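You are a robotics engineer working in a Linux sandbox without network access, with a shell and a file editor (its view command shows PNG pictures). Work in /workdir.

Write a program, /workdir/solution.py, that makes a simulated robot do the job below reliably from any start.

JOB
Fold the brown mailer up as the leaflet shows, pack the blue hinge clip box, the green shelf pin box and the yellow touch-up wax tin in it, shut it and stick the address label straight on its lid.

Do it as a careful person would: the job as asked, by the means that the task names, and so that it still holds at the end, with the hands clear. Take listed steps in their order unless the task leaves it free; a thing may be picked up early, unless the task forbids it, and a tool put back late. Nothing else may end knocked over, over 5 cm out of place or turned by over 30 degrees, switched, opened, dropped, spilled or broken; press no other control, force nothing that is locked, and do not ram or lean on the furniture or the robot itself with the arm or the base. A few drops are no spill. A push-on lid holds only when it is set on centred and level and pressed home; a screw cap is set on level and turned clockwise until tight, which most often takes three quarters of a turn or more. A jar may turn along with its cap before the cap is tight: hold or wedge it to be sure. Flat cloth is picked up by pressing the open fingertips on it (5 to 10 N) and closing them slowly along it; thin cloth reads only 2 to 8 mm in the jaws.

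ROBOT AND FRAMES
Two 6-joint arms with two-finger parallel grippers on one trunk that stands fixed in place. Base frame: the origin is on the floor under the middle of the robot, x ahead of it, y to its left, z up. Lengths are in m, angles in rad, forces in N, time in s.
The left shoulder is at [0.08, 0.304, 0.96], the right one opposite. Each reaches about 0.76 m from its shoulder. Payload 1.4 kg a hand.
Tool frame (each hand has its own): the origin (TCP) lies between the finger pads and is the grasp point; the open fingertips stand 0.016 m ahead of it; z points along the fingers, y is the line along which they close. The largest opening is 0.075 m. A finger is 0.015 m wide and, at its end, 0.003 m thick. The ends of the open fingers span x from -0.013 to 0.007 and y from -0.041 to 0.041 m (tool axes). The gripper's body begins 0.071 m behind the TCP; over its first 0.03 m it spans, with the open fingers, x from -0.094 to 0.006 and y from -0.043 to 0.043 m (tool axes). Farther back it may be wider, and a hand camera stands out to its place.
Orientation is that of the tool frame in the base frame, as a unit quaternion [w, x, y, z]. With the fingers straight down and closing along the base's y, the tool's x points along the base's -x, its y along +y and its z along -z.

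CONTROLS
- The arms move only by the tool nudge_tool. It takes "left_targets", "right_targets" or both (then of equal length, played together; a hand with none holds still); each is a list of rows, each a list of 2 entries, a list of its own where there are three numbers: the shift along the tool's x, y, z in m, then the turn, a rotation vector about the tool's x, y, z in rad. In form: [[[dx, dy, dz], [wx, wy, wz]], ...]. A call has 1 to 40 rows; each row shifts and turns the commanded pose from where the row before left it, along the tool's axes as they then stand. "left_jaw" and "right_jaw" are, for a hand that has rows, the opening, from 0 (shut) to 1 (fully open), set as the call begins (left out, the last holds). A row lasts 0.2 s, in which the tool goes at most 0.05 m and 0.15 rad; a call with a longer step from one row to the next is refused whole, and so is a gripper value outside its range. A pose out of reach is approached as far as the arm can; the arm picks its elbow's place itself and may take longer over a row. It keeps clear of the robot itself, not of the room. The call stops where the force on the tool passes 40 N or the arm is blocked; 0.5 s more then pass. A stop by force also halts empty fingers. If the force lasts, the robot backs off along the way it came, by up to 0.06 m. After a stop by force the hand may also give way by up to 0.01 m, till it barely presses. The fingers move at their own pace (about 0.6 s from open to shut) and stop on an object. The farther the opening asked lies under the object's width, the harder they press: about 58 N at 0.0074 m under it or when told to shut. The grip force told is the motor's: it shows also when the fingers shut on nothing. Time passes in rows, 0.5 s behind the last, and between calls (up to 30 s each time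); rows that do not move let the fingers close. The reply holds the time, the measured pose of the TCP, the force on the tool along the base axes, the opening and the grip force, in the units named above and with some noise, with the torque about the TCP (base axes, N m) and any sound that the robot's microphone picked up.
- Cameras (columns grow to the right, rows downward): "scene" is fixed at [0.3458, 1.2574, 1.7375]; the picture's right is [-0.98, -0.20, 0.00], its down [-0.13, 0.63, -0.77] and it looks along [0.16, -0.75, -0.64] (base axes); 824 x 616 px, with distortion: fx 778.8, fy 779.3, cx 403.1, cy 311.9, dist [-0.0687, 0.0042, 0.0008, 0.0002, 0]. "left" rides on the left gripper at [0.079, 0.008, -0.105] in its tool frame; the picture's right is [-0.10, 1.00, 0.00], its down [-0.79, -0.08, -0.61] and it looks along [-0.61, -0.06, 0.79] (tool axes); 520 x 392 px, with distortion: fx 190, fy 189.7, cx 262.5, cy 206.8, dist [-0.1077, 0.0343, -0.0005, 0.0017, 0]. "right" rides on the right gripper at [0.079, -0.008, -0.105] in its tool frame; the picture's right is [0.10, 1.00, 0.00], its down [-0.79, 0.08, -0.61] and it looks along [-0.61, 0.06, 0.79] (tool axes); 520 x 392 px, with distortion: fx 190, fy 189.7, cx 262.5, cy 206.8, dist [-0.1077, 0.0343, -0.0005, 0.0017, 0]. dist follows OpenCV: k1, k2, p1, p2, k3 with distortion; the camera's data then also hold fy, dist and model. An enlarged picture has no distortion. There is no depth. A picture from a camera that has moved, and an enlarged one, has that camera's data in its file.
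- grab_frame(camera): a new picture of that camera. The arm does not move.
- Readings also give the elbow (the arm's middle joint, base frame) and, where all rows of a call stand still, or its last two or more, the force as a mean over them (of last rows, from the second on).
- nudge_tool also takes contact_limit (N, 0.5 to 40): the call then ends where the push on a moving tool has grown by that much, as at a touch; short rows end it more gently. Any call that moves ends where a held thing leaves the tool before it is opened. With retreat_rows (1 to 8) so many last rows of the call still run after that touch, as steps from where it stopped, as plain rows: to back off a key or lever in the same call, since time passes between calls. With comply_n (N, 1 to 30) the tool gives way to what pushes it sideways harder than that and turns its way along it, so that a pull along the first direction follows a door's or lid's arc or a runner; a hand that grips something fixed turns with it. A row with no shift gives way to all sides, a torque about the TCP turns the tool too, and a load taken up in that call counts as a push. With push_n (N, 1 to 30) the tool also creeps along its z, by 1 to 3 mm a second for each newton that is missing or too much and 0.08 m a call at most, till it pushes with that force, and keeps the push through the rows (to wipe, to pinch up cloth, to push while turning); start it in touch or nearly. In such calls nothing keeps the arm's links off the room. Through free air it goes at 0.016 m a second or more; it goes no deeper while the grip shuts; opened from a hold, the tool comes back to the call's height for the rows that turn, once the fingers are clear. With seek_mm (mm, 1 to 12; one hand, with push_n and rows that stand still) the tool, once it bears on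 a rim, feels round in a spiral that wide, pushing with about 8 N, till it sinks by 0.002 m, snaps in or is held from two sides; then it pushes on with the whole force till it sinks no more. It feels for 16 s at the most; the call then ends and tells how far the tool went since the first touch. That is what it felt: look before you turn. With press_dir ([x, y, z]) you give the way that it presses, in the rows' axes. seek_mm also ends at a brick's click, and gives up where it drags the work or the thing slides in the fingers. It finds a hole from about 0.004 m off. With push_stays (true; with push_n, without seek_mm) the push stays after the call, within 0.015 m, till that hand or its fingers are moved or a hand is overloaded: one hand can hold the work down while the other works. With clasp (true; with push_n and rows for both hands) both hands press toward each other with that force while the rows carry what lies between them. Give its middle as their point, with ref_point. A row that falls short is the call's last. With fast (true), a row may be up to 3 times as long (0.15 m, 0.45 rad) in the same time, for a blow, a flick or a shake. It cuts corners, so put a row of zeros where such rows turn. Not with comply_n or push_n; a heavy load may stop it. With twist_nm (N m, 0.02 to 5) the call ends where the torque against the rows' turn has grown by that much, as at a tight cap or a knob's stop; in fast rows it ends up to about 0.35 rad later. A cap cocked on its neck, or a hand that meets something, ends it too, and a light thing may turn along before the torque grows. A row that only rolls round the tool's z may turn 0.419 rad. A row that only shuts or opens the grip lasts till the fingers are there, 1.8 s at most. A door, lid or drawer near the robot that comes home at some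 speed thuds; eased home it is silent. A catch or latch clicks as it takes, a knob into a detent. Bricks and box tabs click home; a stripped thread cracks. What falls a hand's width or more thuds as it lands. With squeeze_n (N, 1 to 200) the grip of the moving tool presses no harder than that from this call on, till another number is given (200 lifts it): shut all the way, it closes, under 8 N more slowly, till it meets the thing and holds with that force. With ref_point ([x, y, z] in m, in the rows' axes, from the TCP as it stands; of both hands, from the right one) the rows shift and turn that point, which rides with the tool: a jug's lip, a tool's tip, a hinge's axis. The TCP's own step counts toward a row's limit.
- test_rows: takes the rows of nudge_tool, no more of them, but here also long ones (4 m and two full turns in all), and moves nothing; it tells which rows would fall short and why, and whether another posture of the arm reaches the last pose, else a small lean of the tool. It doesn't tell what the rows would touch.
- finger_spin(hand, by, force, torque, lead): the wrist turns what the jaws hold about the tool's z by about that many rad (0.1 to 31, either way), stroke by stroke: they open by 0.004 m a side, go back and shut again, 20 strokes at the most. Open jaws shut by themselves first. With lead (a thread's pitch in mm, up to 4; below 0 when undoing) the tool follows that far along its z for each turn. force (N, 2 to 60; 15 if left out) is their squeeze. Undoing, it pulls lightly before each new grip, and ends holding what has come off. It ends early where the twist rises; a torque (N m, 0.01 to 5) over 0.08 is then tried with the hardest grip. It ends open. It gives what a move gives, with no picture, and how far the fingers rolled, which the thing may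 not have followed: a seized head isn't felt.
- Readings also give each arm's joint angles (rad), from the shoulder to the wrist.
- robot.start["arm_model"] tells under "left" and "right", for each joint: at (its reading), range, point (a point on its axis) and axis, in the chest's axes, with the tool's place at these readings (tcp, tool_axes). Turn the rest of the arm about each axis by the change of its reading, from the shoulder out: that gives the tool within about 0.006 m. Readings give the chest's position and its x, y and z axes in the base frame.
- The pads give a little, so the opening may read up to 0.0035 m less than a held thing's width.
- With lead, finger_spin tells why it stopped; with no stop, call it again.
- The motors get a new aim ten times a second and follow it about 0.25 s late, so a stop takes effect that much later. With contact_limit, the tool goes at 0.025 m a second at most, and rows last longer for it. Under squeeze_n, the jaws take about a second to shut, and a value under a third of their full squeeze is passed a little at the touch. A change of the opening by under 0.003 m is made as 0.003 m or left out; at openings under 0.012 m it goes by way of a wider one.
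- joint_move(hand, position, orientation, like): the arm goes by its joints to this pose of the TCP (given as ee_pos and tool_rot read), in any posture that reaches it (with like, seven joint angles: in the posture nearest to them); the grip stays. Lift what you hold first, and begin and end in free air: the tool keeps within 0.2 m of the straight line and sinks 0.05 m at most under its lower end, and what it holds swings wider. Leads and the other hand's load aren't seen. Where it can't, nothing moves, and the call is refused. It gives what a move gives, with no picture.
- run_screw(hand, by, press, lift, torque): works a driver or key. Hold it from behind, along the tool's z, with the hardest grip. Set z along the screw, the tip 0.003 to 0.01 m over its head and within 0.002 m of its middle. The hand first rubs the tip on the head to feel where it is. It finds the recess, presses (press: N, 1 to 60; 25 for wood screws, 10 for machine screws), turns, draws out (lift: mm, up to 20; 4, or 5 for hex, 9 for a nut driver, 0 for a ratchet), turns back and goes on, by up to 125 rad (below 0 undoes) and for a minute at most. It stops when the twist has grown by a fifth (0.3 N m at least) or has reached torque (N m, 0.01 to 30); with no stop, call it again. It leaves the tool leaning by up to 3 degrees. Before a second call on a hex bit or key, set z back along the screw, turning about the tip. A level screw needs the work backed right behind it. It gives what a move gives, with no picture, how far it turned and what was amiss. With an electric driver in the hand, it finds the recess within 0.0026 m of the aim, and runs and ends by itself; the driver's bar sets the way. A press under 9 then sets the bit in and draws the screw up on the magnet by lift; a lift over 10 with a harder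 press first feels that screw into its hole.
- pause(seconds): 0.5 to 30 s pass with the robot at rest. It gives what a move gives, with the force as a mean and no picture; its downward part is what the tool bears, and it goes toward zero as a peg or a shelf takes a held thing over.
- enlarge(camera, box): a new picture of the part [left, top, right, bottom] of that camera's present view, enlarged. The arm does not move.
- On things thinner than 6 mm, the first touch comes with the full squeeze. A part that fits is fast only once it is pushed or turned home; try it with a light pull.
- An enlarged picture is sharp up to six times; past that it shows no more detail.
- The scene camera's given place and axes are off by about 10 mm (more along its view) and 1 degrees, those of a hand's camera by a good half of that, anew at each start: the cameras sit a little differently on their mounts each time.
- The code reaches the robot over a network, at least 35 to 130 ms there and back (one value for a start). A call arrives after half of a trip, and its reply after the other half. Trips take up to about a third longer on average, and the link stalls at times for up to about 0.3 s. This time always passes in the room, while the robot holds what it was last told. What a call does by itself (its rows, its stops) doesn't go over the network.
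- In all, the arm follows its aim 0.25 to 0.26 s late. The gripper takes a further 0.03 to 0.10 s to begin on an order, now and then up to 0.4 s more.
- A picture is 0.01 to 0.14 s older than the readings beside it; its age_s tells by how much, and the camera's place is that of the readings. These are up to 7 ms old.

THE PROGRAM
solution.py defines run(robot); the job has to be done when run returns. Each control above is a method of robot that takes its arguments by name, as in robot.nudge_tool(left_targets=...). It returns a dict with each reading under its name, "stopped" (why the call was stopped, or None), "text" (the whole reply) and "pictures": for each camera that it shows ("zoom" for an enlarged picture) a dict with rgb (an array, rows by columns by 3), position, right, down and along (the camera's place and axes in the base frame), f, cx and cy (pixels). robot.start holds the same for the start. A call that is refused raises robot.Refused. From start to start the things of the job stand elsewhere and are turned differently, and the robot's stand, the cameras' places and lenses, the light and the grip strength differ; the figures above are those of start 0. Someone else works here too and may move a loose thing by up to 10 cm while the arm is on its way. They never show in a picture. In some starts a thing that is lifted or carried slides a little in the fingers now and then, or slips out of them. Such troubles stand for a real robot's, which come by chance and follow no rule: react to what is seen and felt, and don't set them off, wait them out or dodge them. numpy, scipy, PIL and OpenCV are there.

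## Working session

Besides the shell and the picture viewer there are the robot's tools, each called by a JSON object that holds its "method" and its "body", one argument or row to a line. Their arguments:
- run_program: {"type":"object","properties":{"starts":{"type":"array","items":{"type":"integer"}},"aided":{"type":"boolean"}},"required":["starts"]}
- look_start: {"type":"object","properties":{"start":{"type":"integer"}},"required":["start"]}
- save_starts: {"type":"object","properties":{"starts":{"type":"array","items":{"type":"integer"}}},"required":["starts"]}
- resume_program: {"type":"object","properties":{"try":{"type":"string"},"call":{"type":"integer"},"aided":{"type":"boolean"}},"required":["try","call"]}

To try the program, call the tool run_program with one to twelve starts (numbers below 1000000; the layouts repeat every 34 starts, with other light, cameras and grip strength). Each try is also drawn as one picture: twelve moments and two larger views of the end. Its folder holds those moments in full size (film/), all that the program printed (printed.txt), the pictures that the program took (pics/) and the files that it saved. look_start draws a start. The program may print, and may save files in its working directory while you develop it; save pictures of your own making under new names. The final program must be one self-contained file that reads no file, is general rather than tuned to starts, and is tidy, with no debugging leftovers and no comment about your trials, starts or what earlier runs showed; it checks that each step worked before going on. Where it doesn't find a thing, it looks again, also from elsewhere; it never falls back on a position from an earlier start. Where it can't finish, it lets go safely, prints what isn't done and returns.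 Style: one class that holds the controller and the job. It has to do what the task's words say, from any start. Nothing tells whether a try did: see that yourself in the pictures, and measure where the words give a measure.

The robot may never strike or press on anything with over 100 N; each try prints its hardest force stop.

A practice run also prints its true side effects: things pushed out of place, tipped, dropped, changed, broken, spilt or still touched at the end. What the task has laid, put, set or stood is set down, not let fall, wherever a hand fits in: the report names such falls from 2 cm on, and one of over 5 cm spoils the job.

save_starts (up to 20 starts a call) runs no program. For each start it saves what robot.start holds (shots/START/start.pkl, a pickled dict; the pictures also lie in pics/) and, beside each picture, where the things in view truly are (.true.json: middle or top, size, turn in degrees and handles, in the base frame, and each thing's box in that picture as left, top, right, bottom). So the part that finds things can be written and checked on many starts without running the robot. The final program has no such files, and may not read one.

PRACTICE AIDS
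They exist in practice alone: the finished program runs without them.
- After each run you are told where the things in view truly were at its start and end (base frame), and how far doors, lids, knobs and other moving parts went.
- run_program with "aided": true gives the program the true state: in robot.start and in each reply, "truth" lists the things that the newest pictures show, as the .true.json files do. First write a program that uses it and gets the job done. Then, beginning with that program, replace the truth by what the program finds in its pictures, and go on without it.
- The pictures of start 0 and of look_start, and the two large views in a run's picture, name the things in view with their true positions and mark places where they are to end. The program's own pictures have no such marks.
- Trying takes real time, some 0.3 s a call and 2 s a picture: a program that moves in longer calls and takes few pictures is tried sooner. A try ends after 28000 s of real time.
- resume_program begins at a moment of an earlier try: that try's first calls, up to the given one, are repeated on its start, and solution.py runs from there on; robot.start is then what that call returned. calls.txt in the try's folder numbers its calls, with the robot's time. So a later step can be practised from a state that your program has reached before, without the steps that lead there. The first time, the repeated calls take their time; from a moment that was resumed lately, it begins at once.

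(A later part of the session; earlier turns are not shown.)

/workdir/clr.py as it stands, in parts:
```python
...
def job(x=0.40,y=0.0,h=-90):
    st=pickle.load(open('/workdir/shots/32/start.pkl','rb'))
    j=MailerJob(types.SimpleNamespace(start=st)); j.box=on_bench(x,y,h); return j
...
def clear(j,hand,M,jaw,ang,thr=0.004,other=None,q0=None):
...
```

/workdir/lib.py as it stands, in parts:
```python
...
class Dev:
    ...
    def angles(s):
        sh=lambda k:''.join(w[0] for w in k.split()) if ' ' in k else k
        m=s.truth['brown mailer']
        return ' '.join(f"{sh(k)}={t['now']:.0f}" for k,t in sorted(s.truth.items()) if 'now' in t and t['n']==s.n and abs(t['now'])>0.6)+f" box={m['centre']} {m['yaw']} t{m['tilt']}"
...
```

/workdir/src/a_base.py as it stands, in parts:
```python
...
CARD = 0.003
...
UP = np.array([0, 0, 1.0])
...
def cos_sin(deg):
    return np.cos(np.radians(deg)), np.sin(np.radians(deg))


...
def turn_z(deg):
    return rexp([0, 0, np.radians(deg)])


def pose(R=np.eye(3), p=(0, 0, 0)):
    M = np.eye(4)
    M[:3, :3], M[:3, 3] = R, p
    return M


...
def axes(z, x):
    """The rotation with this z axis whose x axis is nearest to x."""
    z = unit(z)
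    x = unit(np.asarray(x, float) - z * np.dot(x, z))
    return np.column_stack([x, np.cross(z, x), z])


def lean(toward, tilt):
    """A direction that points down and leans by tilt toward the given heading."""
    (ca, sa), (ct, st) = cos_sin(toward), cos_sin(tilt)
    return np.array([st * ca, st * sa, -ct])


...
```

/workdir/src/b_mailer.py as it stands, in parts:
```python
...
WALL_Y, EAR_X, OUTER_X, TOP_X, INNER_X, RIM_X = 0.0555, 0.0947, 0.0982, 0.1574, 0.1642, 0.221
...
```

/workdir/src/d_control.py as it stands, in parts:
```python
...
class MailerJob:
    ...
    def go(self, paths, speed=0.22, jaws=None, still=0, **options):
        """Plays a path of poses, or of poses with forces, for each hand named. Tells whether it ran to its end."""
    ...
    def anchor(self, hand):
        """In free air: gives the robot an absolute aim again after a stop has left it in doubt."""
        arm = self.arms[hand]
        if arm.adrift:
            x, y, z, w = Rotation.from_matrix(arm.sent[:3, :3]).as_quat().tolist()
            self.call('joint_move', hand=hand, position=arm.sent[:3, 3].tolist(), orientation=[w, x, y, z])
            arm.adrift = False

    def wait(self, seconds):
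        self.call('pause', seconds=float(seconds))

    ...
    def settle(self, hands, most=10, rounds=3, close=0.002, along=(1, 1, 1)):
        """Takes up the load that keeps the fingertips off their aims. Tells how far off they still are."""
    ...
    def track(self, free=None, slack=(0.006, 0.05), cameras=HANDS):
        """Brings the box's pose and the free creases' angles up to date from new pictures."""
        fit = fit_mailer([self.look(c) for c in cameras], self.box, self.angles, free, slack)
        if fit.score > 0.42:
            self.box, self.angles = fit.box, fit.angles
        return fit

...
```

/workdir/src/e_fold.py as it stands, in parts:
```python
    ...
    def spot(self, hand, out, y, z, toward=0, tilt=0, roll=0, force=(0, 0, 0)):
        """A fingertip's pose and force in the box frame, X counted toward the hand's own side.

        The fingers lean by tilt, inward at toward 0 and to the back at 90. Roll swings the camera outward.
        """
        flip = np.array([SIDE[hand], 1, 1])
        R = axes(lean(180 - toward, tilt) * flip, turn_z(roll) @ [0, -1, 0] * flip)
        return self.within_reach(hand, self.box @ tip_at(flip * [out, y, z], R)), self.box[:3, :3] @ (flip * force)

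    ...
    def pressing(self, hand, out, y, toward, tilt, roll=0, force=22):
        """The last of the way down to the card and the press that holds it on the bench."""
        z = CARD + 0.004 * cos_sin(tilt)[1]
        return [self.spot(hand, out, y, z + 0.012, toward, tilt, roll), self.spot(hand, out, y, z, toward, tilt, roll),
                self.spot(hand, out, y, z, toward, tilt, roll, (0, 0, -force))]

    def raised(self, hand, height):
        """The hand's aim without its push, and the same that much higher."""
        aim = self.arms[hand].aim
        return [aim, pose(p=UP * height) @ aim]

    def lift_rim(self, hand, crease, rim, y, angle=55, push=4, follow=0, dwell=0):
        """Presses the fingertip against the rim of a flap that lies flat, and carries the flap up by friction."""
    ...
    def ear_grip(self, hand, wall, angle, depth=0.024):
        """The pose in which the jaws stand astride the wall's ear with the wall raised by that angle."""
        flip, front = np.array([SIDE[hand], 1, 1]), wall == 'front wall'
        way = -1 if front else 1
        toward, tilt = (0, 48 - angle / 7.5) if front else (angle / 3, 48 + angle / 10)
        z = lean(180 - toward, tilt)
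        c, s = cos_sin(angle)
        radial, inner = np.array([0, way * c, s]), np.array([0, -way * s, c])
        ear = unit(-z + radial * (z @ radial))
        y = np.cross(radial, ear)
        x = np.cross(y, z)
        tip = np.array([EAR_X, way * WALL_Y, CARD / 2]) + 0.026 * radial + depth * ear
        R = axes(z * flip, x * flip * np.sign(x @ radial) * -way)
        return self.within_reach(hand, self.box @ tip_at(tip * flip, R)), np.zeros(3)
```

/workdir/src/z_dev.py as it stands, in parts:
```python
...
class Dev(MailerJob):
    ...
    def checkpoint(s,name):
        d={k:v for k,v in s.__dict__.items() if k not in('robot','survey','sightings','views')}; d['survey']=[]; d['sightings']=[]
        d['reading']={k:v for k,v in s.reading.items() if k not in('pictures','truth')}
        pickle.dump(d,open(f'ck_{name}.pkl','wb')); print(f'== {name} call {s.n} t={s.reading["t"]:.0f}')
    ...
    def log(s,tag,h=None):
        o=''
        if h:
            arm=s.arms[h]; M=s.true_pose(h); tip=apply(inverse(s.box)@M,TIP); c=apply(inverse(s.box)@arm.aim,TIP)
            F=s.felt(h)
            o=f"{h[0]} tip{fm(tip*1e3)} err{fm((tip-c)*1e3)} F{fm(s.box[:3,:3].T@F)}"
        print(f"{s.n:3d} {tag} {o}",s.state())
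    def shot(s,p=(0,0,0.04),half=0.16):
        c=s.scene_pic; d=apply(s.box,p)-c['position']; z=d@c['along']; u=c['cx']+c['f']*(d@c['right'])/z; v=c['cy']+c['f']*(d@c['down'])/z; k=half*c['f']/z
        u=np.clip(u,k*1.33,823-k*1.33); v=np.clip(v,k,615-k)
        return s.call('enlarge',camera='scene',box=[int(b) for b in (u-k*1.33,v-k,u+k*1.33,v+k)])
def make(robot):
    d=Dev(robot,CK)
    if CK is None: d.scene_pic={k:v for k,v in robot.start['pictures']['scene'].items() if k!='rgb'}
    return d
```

```bash
cd /workdir && cat > t7.py <<'EOF'
exec(open('/workdir/clr.py').read().split("if __name__")[0])
for X0,Y0 in ((0.40,0.0),(0.40,0.15)):
    j=job(X0,Y0); print(X0,Y0); S=j.spot
    for tw,ti,ro in ((65,50,0),(55,52,0),(55,52,35),(55,52,70),(55,52,-35)):
        H=S('right',-0.02,-0.035,0.005,tw,ti,ro)
        print(' H',tw,ti,ro,clear(j,'right',H,0,{'back wall':135}),'||',clear(j,'right',H,0,{'back wall':148}).split('tilt')[1][2:])
    H=S('right',-0.02,-0.035,0.005,55,52,35)
    for th,tw,ti in ((42,-30,62),(42,-20,62),(60,-20,60),(90,-5,55),(120,-5,45),(148,-5,40)):
        c,s=cos_sin(th); r=0.045; o=0.008+(0.008 if th<50 else 0)
        M=S('left',0.07,WALL_Y+r*c+o*s,0.0015+r*s-o*c,tw,ti,tw*-1*0)
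        print(' P',th,tw,ti,clear(j,'left',M,0,{'back wall':th,'left back ear':20 if th<100 else 3},other=(H,0)))
    H=S('right',-0.02,0.03,0.005,55,52,0)
    print(' HF',clear(j,'right',H,0,{'back wall':88,'front wall':90}),clear(j,'right',H,0,{'back wall':88,'front wall':148}))
    for ro in (-90,-60,60):
      for th,tw,ti in ((35,25,38),(90,30,40),(148,30,40)):
        c,s=cos_sin(th); r=0.045; o=0.004+(0.008 if th<50 else 0)
        M=S('left',0.06,-WALL_Y-r*c-o*s,0.0015+r*s-o*c,tw,ti,ro)
        print(' F',ro,th,tw,ti,clear(j,'left',M,0,{'back wall':88,'front wall':th,'left front ear':20 if th<100 else 3},other=(H,0)))
EOF
python3 t7.py | sed -E 's/  +/ /g'
```

```text
0.4 0.0
 H 65 50 0 q[50 36 136 -39 109 52] m39@2 w[287 -32 918] tilt50 tipP-bench:1 tipM-bench:-0 finP-lid:-1 finM-lid:-1 palm-lid:-1 palm-tf:-1 palm-rw:1 motor-tf:-1 || tipP-bench:1 tipM-bench:-0 finP-lid:-1 finM-lid:-1 palm-lid:-1 palm-tf:-1 motor-tf:-1
 H 55 52 0 q[45 38 139 -49 98 55] m36@2 w[297 -61 910] tilt52 tipP-bench:1 tipM-bench:-0 finP-lid:-1 finM-lid:-1 palm-lid:-1 palm-tf:-1 palm-rw:-1 motor-lid:-1 motor-tf:-1 || tipP-bench:1 tipM-bench:-0 finP-lid:-1 finM-lid:-1 palm-lid:-1 palm-tf:-1 palm-rw:-1 motor-lid:-1 motor-tf:-1
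 H 55 52 35 q[50 37 136 -43 102 10] m39@2 w[285 -28 922] tilt52 tipP-bench:-1 tipM-bench:-1 finP-lid:-1 finM-lid:-1 palm-lid:-1 palm-tf:-1 motor-tf:-1 cam-bench:-3 || tipP-bench:-1 tipM-bench:-1 finP-lid:-1 finM-lid:-1 palm-lid:-1 palm-tf:-1 motor-tf:-1 cam-bench:-3
 H 55 52 70 q[56 39 135 -44 107 -35] m40@2 w[257 -5 910] tilt52 tipP-bench:-0 tipM-bench:1 palm-lid:-1 palm-tf:-1 || tipP-bench:-0 tipM-bench:1 finP-lid:-1 finP-tf:-1 finM-lid:-1 finM-tf:-1 palm-lid:-1 palm-tf:-1 motor-tf:-1
 H 55 52 -35 q[44 41 142 -55 97 83] m33@2 w[294 -77 896] tilt52 tipP-bench:4 tipM-bench:2 finP-lid:-1 palm-lid:-1 palm-tf:-0 palm-rw:-0 || tipP-bench:4 tipM-bench:2 finP-lid:-1 finM-lid:-1 finM-rw:-0 palm-lid:-1 palm-tf:-1 palm-rw:-1 motor-lid:4 motor-tf:-1 motor-rw:-1
 P 42 -30 62 q[9 81 40 64 23 -32] m21@4 w[607 213 846] tilt67 finM-bw:0 finM-lid:1 finM-lbe:-1 finM-lw:-1 palm-lw:-1 cam-bench:7 other:134
 P 42 -20 62 q[9 82 40 62 24 -17] m22@4 w[609 218 838] tilt66 finM-bw:-1 finM-lbe:-1 finM-lw:-1 palm-lw:-1 other:133
 P 60 -20 60 q[9 80 40 68 28 -12] m20@3 w[603 209 857] tilt62 tipP-bw:0 tipM-bw:-1 finP-bw:-1 finP-lbe:-0 finM-bw:-1 finM-lid:-1 finM-lbe:-1 finM-lw:-1 palm-lw:-1 other:123
 P 90 -5 55 q[10 58 78 36 35 12] m33@4 w[558 209 895] tilt55 tipP-bw:-0 tipM-bw:-0 tipM-lid:2 finP-bw:1 finP-lid:1 finP-lbe:1 finP-lw:2 finM-bw:1 finM-lid:1 finM-lbe:3 finM-lw:1 palm-lw:4 other:105
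 P 120 -5 45 q[13 51 86 34 46 15] m44@4 w[532 187 917] tilt45 tipP-bw:-0 tipM-bw:1 other:85
 P 148 -5 40 q[15 48 92 31 51 17] m49@4 w[512 175 916] tilt40 tipP-bw:2 tipM-bw:3 other:69
 HF q[38 42 127 -41 92 50] m47@3 w[364 -64 911] tilt52 tipP-bench:1 tipM-bench:-0 finP-lid:-1 finM-lid:-1 palm-fw:3 q[38 42 127 -41 92 50] m47@3 w[364 -64 911] tilt52 tipP-bench:1 tipM-bench:-0 finP-fw:-1 finP-lid:-1 finM-fw:-1 finM-lid:-1 palm-fw:-1
 F -90 35 25 38 q[27 29 156 -37 68 118] m0@5 w[291 182 899] tilt38 tipP-fw:2 tipM-fw:-1 finP-fw:0 finP-lfe:1 finM-fw:-1 finM-lfe:-1 other:40
 F -90 90 30 40 q[24 23 150 -28 68 114] m4@5 w[321 184 926] tilt40 tipP-fw:1 tipM-fw:-1 finP-fw:3 finP-lfe:4 finM-fw:-1 finM-lfe:-1 other:50
 F -90 148 30 40 q[21 32 141 -26 66 111] m7@5 w[362 186 908] tilt40 tipP-fw:-1 tipM-fw:-1 finP-fw:4 finM-fw:3 other:40
 F -60 35 25 38 q[26 27 151 -30 67 86] m24@2 w[311 178 909] tilt38 tipP-fw:3 tipM-fw:-1 finP-fw:-1 finP-lfe:-1 finM-fw:-1 finM-lfe:2 other:40
 F -60 90 30 40 q[23 23 146 -22 67 84] m29@2 w[339 180 937] tilt40 tipP-fw:-1 tipM-fw:-1 finP-fw:-1 finP-lfe:-1 finM-fw:-1 finM-lfe:3 other:53
 F -60 148 30 40 q[20 31 136 -20 66 81] m37@5 w[380 181 919] tilt40 tipP-fw:-1 tipM-fw:-1 finP-fw:3 finM-fw:4 other:41
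 F 60 35 25 38 q[38 19 146 -20 74 -15] m29@2 w[297 113 950] tilt38 tipP-fw:-1 tipM-fw:-1 finP-fw:-1 finM-fw:-1 other:38
 F 60 90 30 40 q[35 16 140 -14 74 -20] m35@2 w[324 115 978] tilt40 tipP-fw:-1 tipM-fw:0 finP-fw:1 other:42
 F 60 148 30 40 q[31 25 132 -14 72 -23] m43@2 w[366 117 959] tilt40 tipP-fw:-1 tipM-fw:0 other:23
0.4 0.15
 H 65 50 0 q[62 51 99 -14 118 62] m56@5 w[283 123 916] tilt50 tipP-bench:1 tipM-bench:-0 finP-lid:-1 finM-lid:-1 palm-lid:-1 palm-tf:-1 palm-rw:1 motor-tf:-1 || tipP-bench:1 tipM-bench:-0 finP-lid:-1 finM-lid:-1 palm-lid:-1 palm-tf:-1 motor-tf:-1
 H 55 52 0 q[59 50 106 -26 109 64] m54@5 w[293 93 910] tilt52 tipP-bench:1 tipM-bench:-0 finP-lid:-1 finM-lid:-1 palm-lid:-1 palm-tf:-1 palm-rw:-1 motor-lid:-1 motor-tf:-1 || tipP-bench:1 tipM-bench:-0 finP-lid:-1 finM-lid:-1 palm-lid:-1 palm-tf:-1 palm-rw:-1 motor-lid:-1 motor-tf:-1
 H 55 52 35 q[63 51 99 -19 111 18] m67@1 w[281 126 921] tilt52 tipP-bench:-1 tipM-bench:-1 finP-lid:-1 finM-lid:-1 palm-lid:-1 palm-tf:-1 motor-tf:-1 cam-bench:-3 || tipP-bench:-1 tipM-bench:-1 finP-lid:-1 finM-lid:-1 palm-lid:-1 palm-tf:-1 motor-tf:-1 cam-bench:-3
 H 55 52 70 q[67 54 96 -18 114 -28] m64@4 w[254 149 909] tilt52 tipP-bench:-0 tipM-bench:1 palm-lid:-1 palm-tf:-1 || tipP-bench:-0 tipM-bench:1 finP-lid:-1 finP-tf:-1 finM-lid:-1 finM-tf:-1 palm-lid:-1 palm-tf:-1 motor-tf:-1
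 H 55 52 -35 q[59 51 110 -31 109 93] m25@5 w[289 78 895] tilt52 tipP-bench:4 tipM-bench:2 finP-lid:-1 palm-lid:-1 palm-tf:-0 palm-rw:-0 || tipP-bench:4 tipM-bench:2 finP-lid:-1 finM-lid:-1 finM-rw:-0 palm-lid:-1 palm-tf:-1 palm-rw:-1 motor-lid:4 motor-tf:-1 motor-rw:-1
 P 42 -30 62 q[-6 78 41 80 36 -51] m8@3 w[592 359 865] tilt56 finP-bw:3 finP-lbe:3 finP-lw:-1 finM-bw:-1 finM-lid:-1 finM-lbe:-1 finM-lw:-1 palm-lid:3 palm-lw:-1 other:134
 P 42 -20 62 q[-8 81 39 81 31 -47] m7@3 w[588 373 848] tilt61 finP-bw:3 finP-lbe:3 finP-lw:-0 finM-bw:-1 finM-lid:2 finM-lbe:-1 finM-lw:-1 palm-lw:-1 other:133
 P 60 -20 60 q[-8 76 45 82 34 -42] m6@3 w[581 369 865] tilt59 tipP-bw:-0 tipM-bw:-1 finP-bw:-1 finP-lid:3 finP-lbe:-1 finP-lw:1 finM-bw:-1 finM-lid:-1 finM-lbe:-1 finM-lw:-1 palm-lw:-1 other:122
 P 90 -5 55 q[-8 65 64 68 37 -19] m20@3 w[557 372 877] tilt55 tipP-bw:-0 tipM-bw:-0 tipM-lid:2 finP-bw:1 finP-lid:1 finP-lbe:1 finP-lw:2 finM-bw:1 finM-lid:1 finM-lbe:3 finM-lw:1 palm-lw:4 other:105
 P 120 -5 45 q[-6 54 80 56 46 -12] m32@3 w[533 351 904] tilt45 tipP-bw:-0 tipM-bw:1 other:85
 P 148 -5 40 q[-5 50 90 49 51 -9] m39@3 w[514 338 904] tilt40 tipP-bw:2 tipM-bw:3 other:69
 HF q[52 55 95 -21 104 60] m58@5 w[360 91 910] tilt52 tipP-bench:1 tipM-bench:-0 finP-lid:-1 finM-lid:-1 palm-fw:3 q[52 55 95 -21 104 60] m58@5 w[360 91 910] tilt52 tipP-bench:1 tipM-bench:-0 finP-fw:-1 finP-lid:-1 finM-fw:-1 finM-lid:-1 palm-fw:-1
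 F -90 35 25 38 q[-13 26 154 -10 53 74] m21@2 w[299 356 885] tilt38 tipP-fw:2 tipM-fw:-1 finP-fw:0 finP-lfe:1 finM-fw:-1 finM-lfe:-1 other:40
 F -90 90 30 40 q[-12 21 149 -5 52 77] m26@2 w[329 355 914] tilt40 tipP-fw:1 tipM-fw:-1 finP-fw:3 finP-lfe:4 finM-fw:-1 finM-lfe:-1 other:50
 F -90 148 30 40 q[-10 30 140 -6 53 79] m35@2 w[369 354 897] tilt40 tipP-fw:-1 tipM-fw:-1 finP-fw:4 finM-fw:3 other:40
 F -60 35 25 38 q[-11 25 150 -6 53 47] m25@2 w[319 350 896] tilt38 tipP-fw:3 tipM-fw:-1 finP-fw:-1 finP-lfe:-1 finM-fw:-1 finM-lfe:2 other:40
 F -60 90 30 40 q[-10 20 145 -1 53 50] m30@2 w[347 349 926] tilt40 tipP-fw:-1 tipM-fw:-1 finP-fw:-1 finP-lfe:-1 finM-fw:-1 finM-lfe:3 other:53
 F -60 148 30 40 q[-8 30 136 -3 53 51] m39@2 w[387 348 909] tilt40 tipP-fw:-1 tipM-fw:-1 finP-fw:3 finM-fw:4 other:41
 F 60 35 25 38 q[5 11 155 -7 58 -48] m20@2 w[309 280 942] tilt38 tipP-fw:-1 tipM-fw:-1 finP-fw:-1 finM-fw:-1 other:38
 F 60 90 30 40 q[4 8 149 -2 58 -49] m26@2 w[334 280 971] tilt40 tipP-fw:-1 tipM-fw:0 finP-fw:1 other:42
 F 60 148 30 40 q[4 19 140 -4 58 -49] m35@2 w[374 281 953] tilt40 tipP-fw:-1 tipM-fw:0 other:23
```

```bash
cd /workdir && cat > t7.py <<'EOF'
exec(open('/workdir/clr.py').read().split("if __name__")[0])
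for X0,Y0 in ((0.40,0.0),(0.40,0.15)):
    j=job(X0,Y0); print(X0,Y0); S=j.spot
    for y,tw,ti,ro in ((-0.04,75,55,70),(-0.04,75,55,85),(-0.03,90,54,90),(-0.04,60,56,60)):
        H=S('right',-0.02,y,0.005,tw,ti,ro)
        print(' H',tw,ti,ro,clear(j,'right',H,0,{'back wall':125}),'||',clear(j,'right',H,0,{'back wall':135}).split('tilt')[1][2:],'||',clear(j,'right',H,0,{'back wall':148,'lid':-15}).split('tilt')[1][2:])
    for a in (0,50,90,105):
        M=j.ear_grip('left','back wall',a); print(' G',a,clear(j,'left',M,0.06,{'back wall':max(0,a-13),'left back ear':38}))
    for th,tw,ti in ((55,-8,64),(70,-8,62),(90,-8,58)):
        c,s=cos_sin(th); r=0.043; o=0.008+(0.006 if th<60 else 0)
        M=S('left',0.082,WALL_Y+r*c+o*s,0.0015+r*s-o*c,tw,ti,0)
        print(' P',th,tw,ti,clear(j,'left',M,0,{'back wall':th,'left back ear':20 if th<100 else 3}))
    for y,tw,ti,ro in ((0.025,20,40,0),(0.025,40,40,60),(0.025,35,40,-60),(0.025,25,40,-80),(0.025,20,30,80)):
        H=S('right',0.0,y,0.005,tw,ti,ro); c,s=cos_sin(148)
        M=S('left',0.06,-WALL_Y-0.045*c-0.004*s,0.0015+0.045*s-0.004*c,30,40,-75)
        print(' HF',tw,ti,ro,clear(j,'right',H,0,{'back wall':88,'front wall':148},other=(M,0)))
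EOF
python3 t7.py | sed -E 's/  +/ /g; s/tip[PM]-bench:-?[0-9]+//g'
```

```text
0.4 0.0
 H 75 55 70 q[64 45 125 -33 128 -34] m50@4 w[227 48 890] tilt55   ||   ||  
 H 75 55 85 q[65 46 125 -34 129 -44] m49@4 w[222 50 883] tilt55   ||   ||  
 H 90 54 90 q[66 50 110 -10 138 -37] m40@4 w[237 94 872] tilt54   ||   ||  
 H 60 56 60 q[59 41 136 -49 114 -29] m39@3 w[241 0 903] tilt56   finP-bench:6 cam-bench:-0 ||   finP-bench:6 palm-lid:1 palm-tf:-1 cam-bench:-0 ||   finP-bench:6 finM-lid:2 finM-tf:3 palm-lid:-1 palm-tf:-1 cam-bench:-0
 G 0 q[6 60 78 36 42 10] m40@4 w[563 244 884] tilt48 tipP-lbe:-1 tipM-lbe:2 finP-lbe:-1 finM-lbe:3
 G 50 q[8 41 111 -2 44 -12] m42@4 w[486 238 926] tilt53 tipP-lbe:-1 tipM-lbe:3 finP-lbe:-1 finM-lbe:3
 G 90 q[13 33 135 -34 52 -30] m40@2 w[405 222 931] tilt57 tipP-lbe:-1 tipM-lbe:-0 finP-lbe:-1 finM-lbe:-1 cam-bench:6
 G 105 q[15 34 142 -47 57 -39] m33@2 w[376 213 925] tilt58 tipP-lbe:-1 tipM-lbe:-1 finP-lbe:-1 finM-lbe:-1 palm-lw:4 cam-bench:-3
 P 55 -8 64 q[7 75 54 53 26 1] m24@4 w[596 235 845] tilt64 tipM-bw:2 tipM-lbe:4 finM-bw:1 finM-lbe:1 finM-lw:-1 palm-lw:-1
 P 70 -8 62 q[7 69 63 49 28 3] m26@4 w[582 232 862] tilt62 tipP-bw:-1 tipP-lbe:0 tipM-bw:-1 tipM-lbe:0 finP-bw:-1 finP-lbe:-1 finM-bw:-1 finM-lbe:-1 finM-lw:-1 palm-lw:-1
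 P 90 -8 58 q[8 63 72 45 32 5] m30@4 w[567 225 879] tilt58 tipP-bw:-0 tipP-lbe:1 tipM-bw:-0 tipM-lbe:2 finP-bw:1 finP-lbe:1 finM-bw:1 finM-lbe:1 finM-lw:3
 HF 20 40 0 q[27 45 108 -4 64 39] m62@4 w[457 -101 913] tilt40   finP-bw:-1 finP-lid:-1 finM-bw:-1 finM-lid:-1 palm-bw:-1 palm-lid:-1 palm-rbe:-1 palm-rw:-1 motor-lid:-1 motor-rw:-1 other:69
 HF 40 40 60 q[38 38 117 -15 83 -22] m58@2 w[387 -40 937] tilt40   finP-fw:-1 palm-lid:-1 other:35
 HF 35 40 -60 q[28 43 122 -21 73 88] m30@5 w[413 -114 899] tilt40   finP-bw:-1 finP-lid:-1 finP-rbe:-1 finP-rw:1 finM-fw:-1 finM-bw:0 finM-rbe:-1 palm-fw:-1 palm-bw:-0 palm-lid:-1 palm-rfe:-1 palm-rbe:-1 palm-rw:-1 other:37
 HF 25 40 -80 q[26 45 120 -18 66 105] m13@5 w[421 -126 886] tilt40   finP-bw:-1 finP-rbe:-1 finM-bench:-2 finM-fw:-1 palm-bench:-0 palm-fw:-1 palm-bw:-1 palm-lid:-1 palm-rfe:-1 palm-rbe:-1 palm-rw:-1 other:49
 HF 20 30 80 q[37 42 102 10 74 -41] m72@4 w[427 -27 941] tilt30   palm-lid:-1 other:35
0.4 0.15
 H 75 55 70 q[72 63 80 -1 133 -27] m45@4 w[224 202 887] tilt55   ||   ||  
 H 75 55 85 q[72 64 80 -1 134 -36] m44@4 w[219 203 881] tilt55   ||   ||  
 H 90 54 90 q[72 77 50 31 140 -28] m38@4 w[234 248 867] tilt54   ||   ||  
 H 60 56 60 q[69 56 97 -21 121 -22] m57@4 w[238 154 902] tilt56   finP-bench:6 cam-bench:-0 ||   finP-bench:6 palm-lid:1 palm-tf:-1 cam-bench:-0 ||   finP-bench:6 finM-lid:2 finM-tf:3 palm-lid:-1 palm-tf:-1 cam-bench:-0
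 G 0 q[-12 67 62 63 43 -17] m25@3 w[562 406 871] tilt48 tipP-lbe:-1 tipM-lbe:2 finP-lbe:-1 finM-lbe:3
 G 50 q[-13 45 100 31 37 -44] m35@4 w[490 402 910] tilt53 tipP-lbe:-1 tipM-lbe:3 finP-lbe:-1 finM-lbe:3
 G 90 q[-14 32 128 -4 36 -62] m34@4 w[414 386 919] tilt57 tipP-lbe:-1 tipM-lbe:-0 finP-lbe:-1 finM-lbe:-1 cam-bench:6
 G 105 q[-13 31 138 -20 38 -69] m36@4 w[385 377 915] tilt58 tipP-lbe:-1 tipM-lbe:-1 finP-lbe:-1 finM-lbe:-1 palm-lw:4 cam-bench:-3
 P 55 -8 64 q[-11 81 42 82 28 -39] m6@3 w[574 399 837] tilt65 tipM-bw:2 tipM-lbe:3 finM-bw:1 finM-lbe:-1 finM-lw:-1 palm-lw:-1
 P 70 -8 62 q[-11 76 49 81 31 -34] m7@3 w[566 395 850] tilt62 tipP-bw:-1 tipP-lbe:-0 tipM-bw:-1 tipM-lbe:-0 finP-bw:-1 finP-lbe:-1 finM-bw:-1 finM-lbe:-1 finM-lw:-1 palm-lw:-1
 P 90 -8 58 q[-10 73 52 81 36 -27] m7@3 w[563 387 861] tilt58 tipP-bw:-0 tipP-lbe:1 tipM-bw:-0 tipM-lbe:2 finP-bw:1 finP-lbe:1 finM-bw:1 finM-lbe:1 finM-lw:3
 HF 20 40 0 q[42 59 80 4 73 53] m59@1 w[450 55 916] tilt40   finP-bw:-1 finP-lid:-1 finM-bw:-1 finM-lid:-1 palm-bw:-1 palm-lid:-1 palm-rbe:-1 palm-rw:-1 motor-lid:-1 motor-rw:-1 other:69
 HF 40 40 60 q[52 56 82 2 91 -11] m62@1 w[381 115 937] tilt40   finP-fw:-1 palm-lid:-1 other:35
 HF 35 40 -60 q[45 54 95 -9 83 102] m16@5 w[406 43 900] tilt40   finP-bw:-1 finP-lid:-1 finP-rbe:-1 finP-rw:1 finM-fw:-1 finM-bw:0 finM-rbe:-1 palm-fw:-1 palm-bw:-0 palm-lid:-1 palm-rfe:-1 palm-rbe:-1 palm-rw:-1 other:37
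 HF 25 40 -80 q[43 56 96 -9 76 118] m0@5 IKERR9 w[414 31 888] tilt40   finP-bw:-1 finP-rbe:-1 finM-bench:-2 finM-fw:-1 palm-bench:-0 palm-fw:-1 palm-bw:-1 palm-lid:-1 palm-rfe:-1 palm-rbe:-1 palm-rw:-1 other:49 JUMP
 HF 20 30 80 q[50 63 62 26 80 -29] m55@1 w[421 128 943] tilt30   palm-lid:-1 other:35
```

```bash
cd /workdir && python3 - <<'EOF'
s=open('src/e_fold.py').read()
s=s.replace("""        R = axes(lean(180 - toward, tilt) * flip, turn_z(roll) @ [0, -1, 0] * flip)
""","""        camera = turn_z(roll) @ [0, -1, 0] if np.isscalar(roll) else np.array(roll)
        R = axes(lean(180 - toward, tilt) * flip, camera * flip)
""")
open('src/e_fold.py','w').write(s)
EOF
cat > t7.py <<'EOF'
exec(open('/workdir/clr.py').read().split("if __name__")[0])
for X0,Y0 in ((0.40,0.0),(0.40,0.15)):
    j=job(X0,Y0); print(X0,Y0); S=j.spot
    H=S('right',-0.01,-0.04,0.005,80,55,80)
    for a in (70,100):
        M=j.ear_grip('left','back wall',a); print(' G',a,clear(j,'left',M,0.06,{'back wall':max(0,a-13),'left back ear':38},other=(H,0)))
    for tw,ti in ((55,42),(45,48)):
      H=S('right',-0.03,0.025,0.005,tw,ti,(0,-0.82,-0.57))
      print(' HF',clear(j,'right',H,0,{'back wall':88,'front wall':148,'lid':-15}),clear(j,'right',H,0,{'back wall':88,'front wall':100,'lid':-15}).split('tilt')[1])
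    for a in (0,30,50,70,85):
        M=j.ear_grip('left','front wall',a); print(' G',a,clear(j,'left',M,0.06,{'back wall':88,'front wall':max(0,a-13),'left front ear':38},other=(H,0)))
    for th,tw,ti in ((35,30,40),(90,30,40),(148,30,40)):
        c,s=cos_sin(th); r=0.045; o=0.004+(0.012 if th<50 else 0)
        M=S('left',0.065,-WALL_Y-r*c-o*s,0.0015+r*s-o*c,tw,ti,-80)
        print(' F',th,tw,ti,clear(j,'left',M,0,{'back wall':88,'front wall':th,'left front ear':20 if th<100 else 3},other=(H,0)))
EOF
python3 t7.py | sed -E 's/  +/ /g; s/tip[PM]-bench:-?[0-9]+//g'
```

```text
0.4 0.0
 G 70 q[10 36 124 -18 47 -21] m45@4 w[446 231 933] tilt55 tipP-lbe:-1 tipM-lbe:2 finP-lbe:-1 finM-lbe:2 other:92
 G 100 q[15 33 140 -43 55 -36] m35@2 w[386 216 928] tilt58 tipP-lbe:-1 tipM-lbe:-1 finP-lbe:-1 finM-lbe:-1 cam-bench:-1 other:62
 HF q[41 41 115 -18 94 32] m60@2 w[382 -21 932] tilt42   finP-fw:0 finM-fw:-0 finM-lid:-1 palm-lid:0 42   finM-lid:-1 palm-lid:0
 HF q[38 42 120 -30 84 31] m55@2 w[384 -51 922] tilt48   finP-fw:-1 finP-lid:4 finM-fw:-1 finM-lid:-1 palm-fw:-1 palm-lid:-1 48   finP-lid:4 finM-lid:-1 palm-lid:-1
 G 0 q[10 36 130 4 43 14] m41@4 w[400 241 887] tilt48 tipP-lfe:-1 tipM-lfe:2 finP-lfe:-1 finM-lfe:3 other:101
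 G 30 q[9 35 127 9 47 34] m45@4 w[408 245 894] tilt44 tipP-lfe:-1 finP-lfe:-1 other:96
 G 50 q[8 35 126 11 49 49] m47@4 w[411 249 895] tilt41 tipP-lfe:-1 tipM-lfe:2 finP-lfe:-1 finM-lfe:2 other:91
 G 70 q[8 35 128 12 52 69] m47@2 w[405 255 892] tilt39 tipP-lfe:0 tipM-lfe:-1 finP-lfe:1 finM-lfe:-1 other:91
 G 85 q[8 33 132 10 54 91] m27@5 w[390 256 892] tilt37 tipM-lfe:-1 finM-lfe:-1 other:94
 F 35 30 40 q[27 31 158 -44 69 106] m12@5 w[285 187 898] tilt40 finP-fw:2 finP-lfe:3 finM-fw:-1 finM-lfe:-1 other:74
 F 90 30 40 q[22 23 149 -26 67 102] m16@5 w[329 189 929] tilt40 tipP-fw:0 tipM-fw:-1 finP-fw:-0 finP-lfe:0 finM-fw:-1 finM-lfe:-1 other:44
 F 148 30 40 q[19 32 140 -24 65 99] m19@5 w[370 191 911] tilt40 tipP-fw:-1 tipM-fw:-1 finP-fw:4 finM-fw:3 other:39
0.4 0.15
 G 70 q[-14 38 115 14 36 -53] m34@4 w[453 395 917] tilt55 tipP-lbe:-1 tipM-lbe:2 finP-lbe:-1 finM-lbe:2 other:92
 G 100 q[-13 31 135 -15 37 -66] m35@4 w[395 380 917] tilt58 tipP-lbe:-1 tipM-lbe:-1 finP-lbe:-1 finM-lbe:-1 cam-bench:-1 other:62
 HF q[54 59 77 4 102 42] m59@1 w[377 134 931] tilt42   finP-fw:0 finM-fw:-0 finM-lid:-1 palm-lid:0 42   finM-lid:-1 palm-lid:0
 HF q[52 57 87 -12 95 40] m61@1 w[380 104 922] tilt48   finP-fw:-1 finP-lid:4 finM-fw:-1 finM-lid:-1 palm-fw:-1 palm-lid:-1 48   finP-lid:4 finM-lid:-1 palm-lid:-1
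 G 0 q[-18 42 117 40 45 -26] m43@4 w[397 410 867] tilt48 tipP-lfe:-1 tipM-lfe:2 finP-lfe:-1 finM-lfe:3 other:101
 G 30 q[-18 41 115 40 49 -2] m47@4 w[406 412 877] tilt44 tipP-lfe:-1 finP-lfe:-1 other:96
 G 50 q[-18 41 115 40 51 14] m48@3 w[409 417 879] tilt41 tipP-lfe:-1 tipM-lfe:2 finP-lfe:-1 finM-lfe:2 other:91
 G 70 q[-20 41 116 39 54 35] m49@3 w[402 423 878] tilt39 tipP-lfe:0 tipM-lfe:-1 finP-lfe:1 finM-lfe:-1 other:91
 G 85 q[-21 39 120 36 56 56] m52@3 w[387 425 878] tilt37 tipM-lfe:-1 finM-lfe:-1 other:94
 F 35 30 40 q[-15 27 156 -15 52 62] m19@2 w[294 361 884] tilt40 finP-fw:2 finP-lfe:3 finM-fw:-1 finM-lfe:-1 other:74
 F 90 30 40 q[-12 21 147 -2 52 65] m28@2 w[336 360 917] tilt40 tipP-fw:0 tipM-fw:-1 finP-fw:-0 finP-lfe:0 finM-fw:-1 finM-lfe:-1 other:44
 F 148 30 40 q[-10 30 138 -4 53 67] m37@2 w[376 359 900] tilt40 tipP-fw:-1 tipM-fw:-1 finP-fw:4 finM-fw:3 other:39
```

```bash
cd /workdir && python3 - <<'EOF'
s=open('src/e_fold.py').read()
s=s.replace("""        toward, tilt = (0, 48 - angle / 7.5) if front else (angle / 3, 48 + angle / 10)
""","""        toward, tilt = (0, 48 - angle / 9) if front else (min(angle / 3, 27), min(48 + angle / 10, 54))
""").replace("+ 0.026 * radial","+ (0.026 + angle / 2e4) * radial")
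s=s.rstrip('\n')+'''

    def lookout(self, hand):
        return self.spot(hand, 0.19, -0.03, 0.13, 20, 10, 55)

    def follow(self, hand, poses, **options):
        """Goes through the poses, taking the path up again where loose card has slipped in the jaws."""
        for p in poses:
            if not self.go({hand: p}, **options):
                self.go({hand: p[-1:]}, **options)

    def fork_wall(self, wall, holder):
        """Lifts the wall's left ear, takes it loosely between the jaws and turns the wall up by it."""
        hand, other, ear = 'left', 'right', f'left {wall.split()[0]} ear'
        y = 0.08 if wall == 'back wall' else -0.08
        self.go({hand: [self.spot(hand, 0.156, y, 0.08)], other: [self.spot(other, 0.03, y, 0.08, 10, 40)]},
                jaws={hand: 0, other: 0})
        self.go({hand: [self.spot(hand, 0.156, y, 0.012)], other: self.pressing(other, 0.03, y, 10, 40)}, speed=0.1)
        away = self.lift_rim(hand, EAR_X, 0.147, y)
        grip = self.ear_grip(hand, wall, 0)[0]

        def beside(M, out, up):
            return pose(p=self.box[:3, :3] @ [-out, 0, up]) @ M
        self.go({hand: away + [beside(grip, 0.06, 0.03)],
                 other: self.raised(other, 0.03) + [self.spot(other, *holder[:2], 0.03, *holder[2:])]})
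        self.go({hand: [beside(grip, 0.048, 0)], other: self.pressing(other, *holder)}, jaws={hand: 0.3}, speed=0.1)
        self.go({hand: [grip]}, speed=0.06)
        self.go({}, jaws={hand: 0.06}, still=4)
        self.log('forked', hand)
        self.follow(hand, [[self.ear_grip(hand, wall, a + b) for b in (10, 20)] for a in range(0, 100, 20)], speed=0.06)
        self.wait(8)
        self.log('fork up', hand)
        self.follow(hand, [[self.ear_grip(hand, wall, a) for a in (85, 70, 60)]], speed=0.06)
        self.go({}, jaws={hand: 0.35}, still=2)
        aim = self.arms[hand].aim
        self.go({hand: [aim @ pose(p=[0, 0, -0.06]), self.lookout(hand)]}, still=1)
        self.anchor(hand)
        self.angles.update({wall: 50, ear: 18})
        self.track({wall: 15, ear: 20, 'lid': 6}, cameras=[hand])

    def push_wall(self, wall, angle=148):
        """Pushes the half-raised wall over far beyond upright and keeps it there till the crease has taken its set."""
        hand, front, start = 'left', wall == 'front wall', self.angles[wall]
        way = -1 if front else 1

        def at(a, off=0.0, out=None, push=0.0):
            c, s = cos_sin(a)
            u = np.clip((a - 70) / 70, 0, 1)
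            radial, inner = np.array([0, way * c, s]), np.array([0, -way * s, c])
            p = [0, way * WALL_Y, CARD / 2] + 0.045 * radial - (off + (0.004 if front else 0.007)) * inner
            attitude = (30, 40, -80) if front else (-8, 63 - 23 * u, 0)
            return self.spot(hand, out or (0.065 if front else 0.082 - 0.012 * u), *p[1:], *attitude, force=push * inner)
        first = at(start, 0.012, None if front else 0.17)
        self.go({hand: [pose(p=UP * 0.07 + self.box[:3, :3] @ [0, way * 0.02, 0]) @ first[0],
                        pose(p=self.box[:3, :3] @ [0, way * 0.02, 0]) @ first[0]]}, jaws={hand: 0})
        self.go({hand: [first, at(start, 0.012)]}, speed=0.07)
        self.log('behind', hand)
        for a0, a1 in ((start, 90), (90, 120), (120, angle)):
            self.go({hand: [at(a, push=min(0.075 * (a - start), 5.5)) for a in np.linspace(a0, a1, 4)[1:]]}, speed=0.06)
            self.log(f'push {a1}', hand)
        self.settle([hand], 8)
        self.log('settled', hand); self.shot()
        self.wait(8)
        self.settle([hand], 8)
        self.log('dwelt', hand)
        self.go({hand: [at(a, push=p) for a, p in ((angle - 20, 2.5), (100, 0.5))] + [at(88, 0.015)]}, speed=0.08)
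        self.go({hand: ([] if front else [at(88, 0.015, 0.17)]) + [pose(p=UP * 0.08) @ at(88, 0.015, 0.17 - 0.1 * front)[0],
                                                                 self.lookout(hand)]}, still=1)
        self.angles.update({wall: 87, f'left {wall.split()[0]} ear': 8})
        self.track({wall: 10, f'left {wall.split()[0]} ear': 20, 'lid': 15}, cameras=[hand])

'''
open('src/e_fold.py','w').write(s)
EOF
cat > e2.py <<'EOF'
def run(robot):
    d=make(robot)
    d.fork_wall('back wall',(-0.01,-0.04,80,55,80)); d.checkpoint('bfork')
    d.push_wall('back wall'); 
    d.go({'right':d.raised('right',0.03)+[d.lookout('right')]},still=1); d.track({'back wall':10,'lid':15}); d.checkpoint('back')
    d.fork_wall('front wall',(-0.03,0.025,55,42,(0,-0.82,-0.57))); d.checkpoint('ffork')
    d.push_wall('front wall'); 
    d.go({'right':d.raised('right',0.08)+[d.lookout('right')]},still=1); d.track({'back wall':10,'front wall':10,'lid':15}); d.checkpoint('front')
EOF
./mk e2.py 30 slid
```

```text
resume 030_start32 call 33
```

{"method": "resume_program", "body": {
  "try": "030_start32",
  "call": 33,
  "aided": true
}}

```text
start 32: the program ran to its end; ended at 208 s after 78 calls; force stops 1, the hardest at 41 N; side effects: none; picture: runs/031_start32/film.png
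truly, at the start (base frame, m): brown mailer middle [0.418, -0.009, 0.741], turned -96.0 degrees; blue hinge clip box middle [0.505, 0.387, 0.749], turned 174.0 degrees; brown mailer inside top [0.422, -0.01, 0.743], turned -96.0 degrees; green shelf pin box middle [0.487, 0.286, 0.748], turned 15.0 degrees; yellow touch-up wax tin middle [0.572, 0.26, 0.748], turned -102.0 degrees; address label middle [0.525, -0.321, 0.815], turned -111.0 degrees; brown mailer left front ear middle [0.347, 0.118, 0.741], turned to -0.0 degrees (shut 90.0, open 0.0); brown mailer left inner wall middle [0.438, 0.183, 0.741], turned to 0.0 degrees (shut 90.0, open 0.0); brown mailer left wall top middle [0.434, 0.151, 0.741], turned to 0.0 degrees (shut 90.0, open 0.0); brown mailer right inner wall middle [0.399, -0.202, 0.741], turned to 0.0 degrees (shut 90.0, open 0.0); brown mailer left outer wall middle [0.431, 0.118, 0.741], turned to -0.0 degrees (shut 90.0, open 0.0); label feeder middle [0.565, -0.336, 0.777], turned -111.0 degrees; brown mailer right wall top middle [0.403, -0.17, 0.741], turned to 0.0 degrees (shut 90.0, open 0.0); brown mailer right front ear middle [0.323, -0.12, 0.741], turned to -0.0 degrees (shut 90.0, open 0.0); brown mailer front wall middle [0.334, -0.001, 0.741], turned to 0.0 degrees (shut 90.0, open 0.0); brown mailer left back ear middle [0.513, 0.101, 0.741], turned to 0.0 degrees (shut 90.0, open 0.0)
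truly, at the end (base frame, m): brown mailer middle [0.369, 0.032, 0.741], turned -104.0 degrees; blue hinge clip box middle [0.505, 0.387, 0.749], turned 174.0 degrees; brown mailer inside top [0.373, 0.031, 0.743], turned -104.0 degrees; green shelf pin box middle [0.486, 0.286, 0.748], turned 15.0 degrees; yellow touch-up wax tin middle [0.572, 0.26, 0.748], turned -102.0 degrees; address label middle [0.525, -0.321, 0.815], turned -111.0 degrees; brown mailer left wall top middle [0.407, 0.188, 0.742], turned to 0.1 degrees (shut 90.0, open 0.0); brown mailer left inner wall middle [0.415, 0.22, 0.742], turned to 0.1 degrees (shut 90.0, open 0.0); brown mailer right inner wall middle [0.324, -0.156, 0.742], turned to -0.1 degrees (shut 90.0, open 0.0); brown mailer left outer wall middle [0.399, 0.156, 0.742], turned to 0.4 degrees (shut 90.0, open 0.0); brown mailer left front ear middle [0.316, 0.168, 0.742], turned to 0.2 degrees (shut 90.0, open 0.0); brown mailer right wall top middle [0.331, -0.124, 0.742], turned to 0.4 degrees (shut 90.0, open 0.0); brown mailer right back ear middle [0.417, -0.103, 0.758], turned to -1.3 degrees (shut 90.0, open 0.0); brown mailer right lid wing middle [0.486, -0.108, 0.809], turned to 0.0 degrees (shut 90.0, open 0.0); brown mailer left back ear middle [0.466, 0.128, 0.767], turned to 27.5 degrees (shut 90.0, open 0.0); brown mailer right outer wall middle [0.339, -0.092, 0.742], turned to 0.3 degrees (shut 90.0, open 0.0)
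truly, parts that move: brown mailer left front ear turns from 90 (shut) to 0 (open) degrees: -0 at the start, -0 to 0.2 on the way, 0.2 at the end; brown mailer left inner wall turns from 90 (shut) to 0 (open) degrees: 0 at the start, 0 to 0.1 on the way, 0.1 at the end; brown mailer left wall top turns from 90 (shut) to 0 (open) degrees: 0 at the start, -0.1 to 0.5 on the way, 0.1 at the end; brown mailer right inner wall turns from 90 (shut) to 0 (open) degrees: 0 at the start, -0.1 to 0 on the way, -0.1 at the end; brown mailer left outer wall turns from 90 (shut) to 0 (open) degrees: -0 at the start, -0 to 0.8 on the way, 0.4 at the end; brown mailer right wall top turns from 90 (shut) to 0 (open) degrees: 0 at the start, 0 to 0.4 on the way, 0.4 at the end; brown mailer right front ear turns from 90 (shut) to 0 (open) degrees: -0 at the start, -0 to 2.5 on the way, 0.9 at the end; brown mailer front wall turns from 90 (shut) to 0 (open) degrees: 0 at the start, 0 to 4.1 on the way, 0.8 at the end

 50 fork up l tip[-114 49 43] err[3 7 12] F[3 4 -8] bw=83 lbe=50 row=6 dbox[-26 -25 -23] tilt6
   !! 51 stopped in row 4 (left hand): the held thing left the tool; the commanded pose is now the measured one
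 56 track 0.27 n248 bw:20 lbe:52 lid:-1 | bw=43 dbox[-31 -40 -18]
== bfork call 56 t=96
   IK 57 left [0.014 0.088] [-0.05 1.50 0.28 1.54 0.46 -0.39]
 58 behind l tip[-83 99 23] err[-1 -0 -1] F[0 -0 0] bw=43 lbe=28 dbox[-31 -40 -18]
 59 push 90 l tip[-77 47 44] err[2 -15 -3] F[0 -0 -1] bw=42 lbe=28 dbox[-8 -77 -14]
 60 push 120 l tip[-76 24 43] err[-3 -15 -1] F[1 -3 -4] bw=43 lbe=22 dbox[-9 -103 -16]
 61 push 148 l tip[-78 5 18] err[-8 -16 -14] F[-0 -1 -0] bw=40 lbe=30 dbox[6 -107 -10] tilt2
 64 settled l tip[-69 21 32] err[1 0 0] F[-1 0 3] bw=40 lbe=28 dbox[7 -101 -14] tilt2
 69 dwelt l tip[-69 23 34] err[1 1 3] F[-1 0 1] bw=40 lbe=28 dbox[9 -102 -14]
 72 track 0.19 n160 bw:78 lbe:-3 lid:-10 | bw=40 lbe=28 dbox[9 -104 -13]
 75 track 0.19 n421 bw:84 lid:-7 | lbe=28 dbox[9 -104 -13]
== back call 75 t=130
   !! 77 right hand out of reach, approached as far as the arm can: row 11 (row 11: the arm would meet the robot's body; short by 0.007 m and 0.017 rad)
 79 rim l tip[-130 -77 2] err[19 3 1] F[2 0 -0] bw=35 lbe=28 dbox[10 -104 -13]
 80 lifted l tip[-91 -72 34] err[24 8 4] F[0 -0 0] bw=35 lbe=28 dbox[10 -104 -13]
   !! 81 stopped in row 13 (right hand): the force on the tool passed its limit at 41 N (the readings are from after the stop); the commanded pose is now the measured one
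 84 forked l tip[-112 -82 18] err[0 -1 1] F[-0 -0 -0] bw=36 lbe=28 dbox[-31 -33 -13] tilt1
 90 fork up l tip[-118 -56 33] err[0 -0 0] F[-0 -0 0] bw=36 lbe=28 dbox[-31 -33 -13] tilt1
 95 track 0.34 n223 fw:62 lfe:6 lid:2 | bw=36 lbe=28 dbox[-31 -33 -13] tilt1
== ffork call 95 t=175
 97 behind l tip[-65 -97 25] err[0 -1 -1] F[-2 -1 2] bw=36 lbe=28 dbox[-31 -33 -13] tilt1
 98 push 90 l tip[-65 -38 57] err[0 22 11] F[0 0 -1] bw=36 lbe=28 dbox[-31 -33 -13] tilt1
 99 push 120 l tip[-72 -12 46] err[-7 24 4] F[-0 0 -1] bw=36 lbe=28 dbox[-31 -33 -13] tilt1
100 push 148 l tip[-80 -12 15] err[-15 8 -13] F[0 -0 -1] bw=36 lbe=28 dbox[-31 -33 -13] tilt1
103 settled l tip[-64 -21 29] err[1 -1 -0] F[1 0 -1] bw=36 lbe=28 dbox[-31 -33 -13] tilt1
105 dwelt l tip[-64 -20 29] err[1 -0 0] F[1 0 -1] bw=36 lbe=28 dbox[-31 -33 -13] tilt1
108 track 0.34 n182 fw:84 lfe:-5 lid:-13 | bw=36 lbe=28 dbox[-31 -33 -13] tilt1
111 track 0.53 n499 bw:39 fw:82 lid:-5 | lbe=28 dbox[-6 -5 -0]
== front call 111 t=208
```

```bash
cd /workdir && head -14 runs/031_start32/printed.txt; ls runs/031_start32/film
```

```text
 37 rim l tip[-146 79 -0] err[3 -1 0] F[4 0 -2]  dbox[-3 1 1]
 38 lifted l tip[-96 76 44] err[28 -4 3] F[-0 0 3] lbe=16 dbox[-3 1 1]
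   !! 40 right hand out of reach, approached as far as the arm can: row 5 (row 5: the arm would meet the robot's body; short by 0.004 m and 0.017 rad)
 42 forked l tip[-113 81 16] err[-0 -0 -2] F[0 -0 -0] lbe=36 dbox[-3 1 1]
   !! 44 stopped in row 4 (left hand): the held thing left the tool; the commanded pose is now the measured one
   !! 46 stopped in row 4 (left hand): the held thing left the tool; the commanded pose is now the measured one
   !! 47 stopped in row 1 (left hand): the held thing left the tool; the commanded pose is now the measured one
 50 fork up l tip[-114 49 43] err[3 7 12] F[3 4 -8] bw=83 lbe=50 row=6 dbox[-26 -25 -23] tilt6
   !! 51 stopped in row 4 (left hand): the held thing left the tool; the commanded pose is now the measured one
 56 track 0.27 n248 bw:20 lbe:52 lid:-1 | bw=43 dbox[-31 -40 -18]
== bfork call 56 t=96
   IK 57 left [0.014 0.088] [-0.05 1.50 0.28 1.54 0.46 -0.39]
 58 behind l tip[-83 99 23] err[-1 -0 -1] F[0 -0 0] bw=43 lbe=28 dbox[-31 -40 -18]
 59 push 90 l tip[-77 47 44] err[2 -15 -3] F[0 -0 -1] bw=42 lbe=28 dbox[-8 -77 -14]
00_41s.png
01_53s.png
02_64s.png
03_74s.png
04_93s.png
05_106s.png
06_118s.png
07_136s.png
08_152s.png
09_180s.png
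10_197s.png
11_208s.png
```

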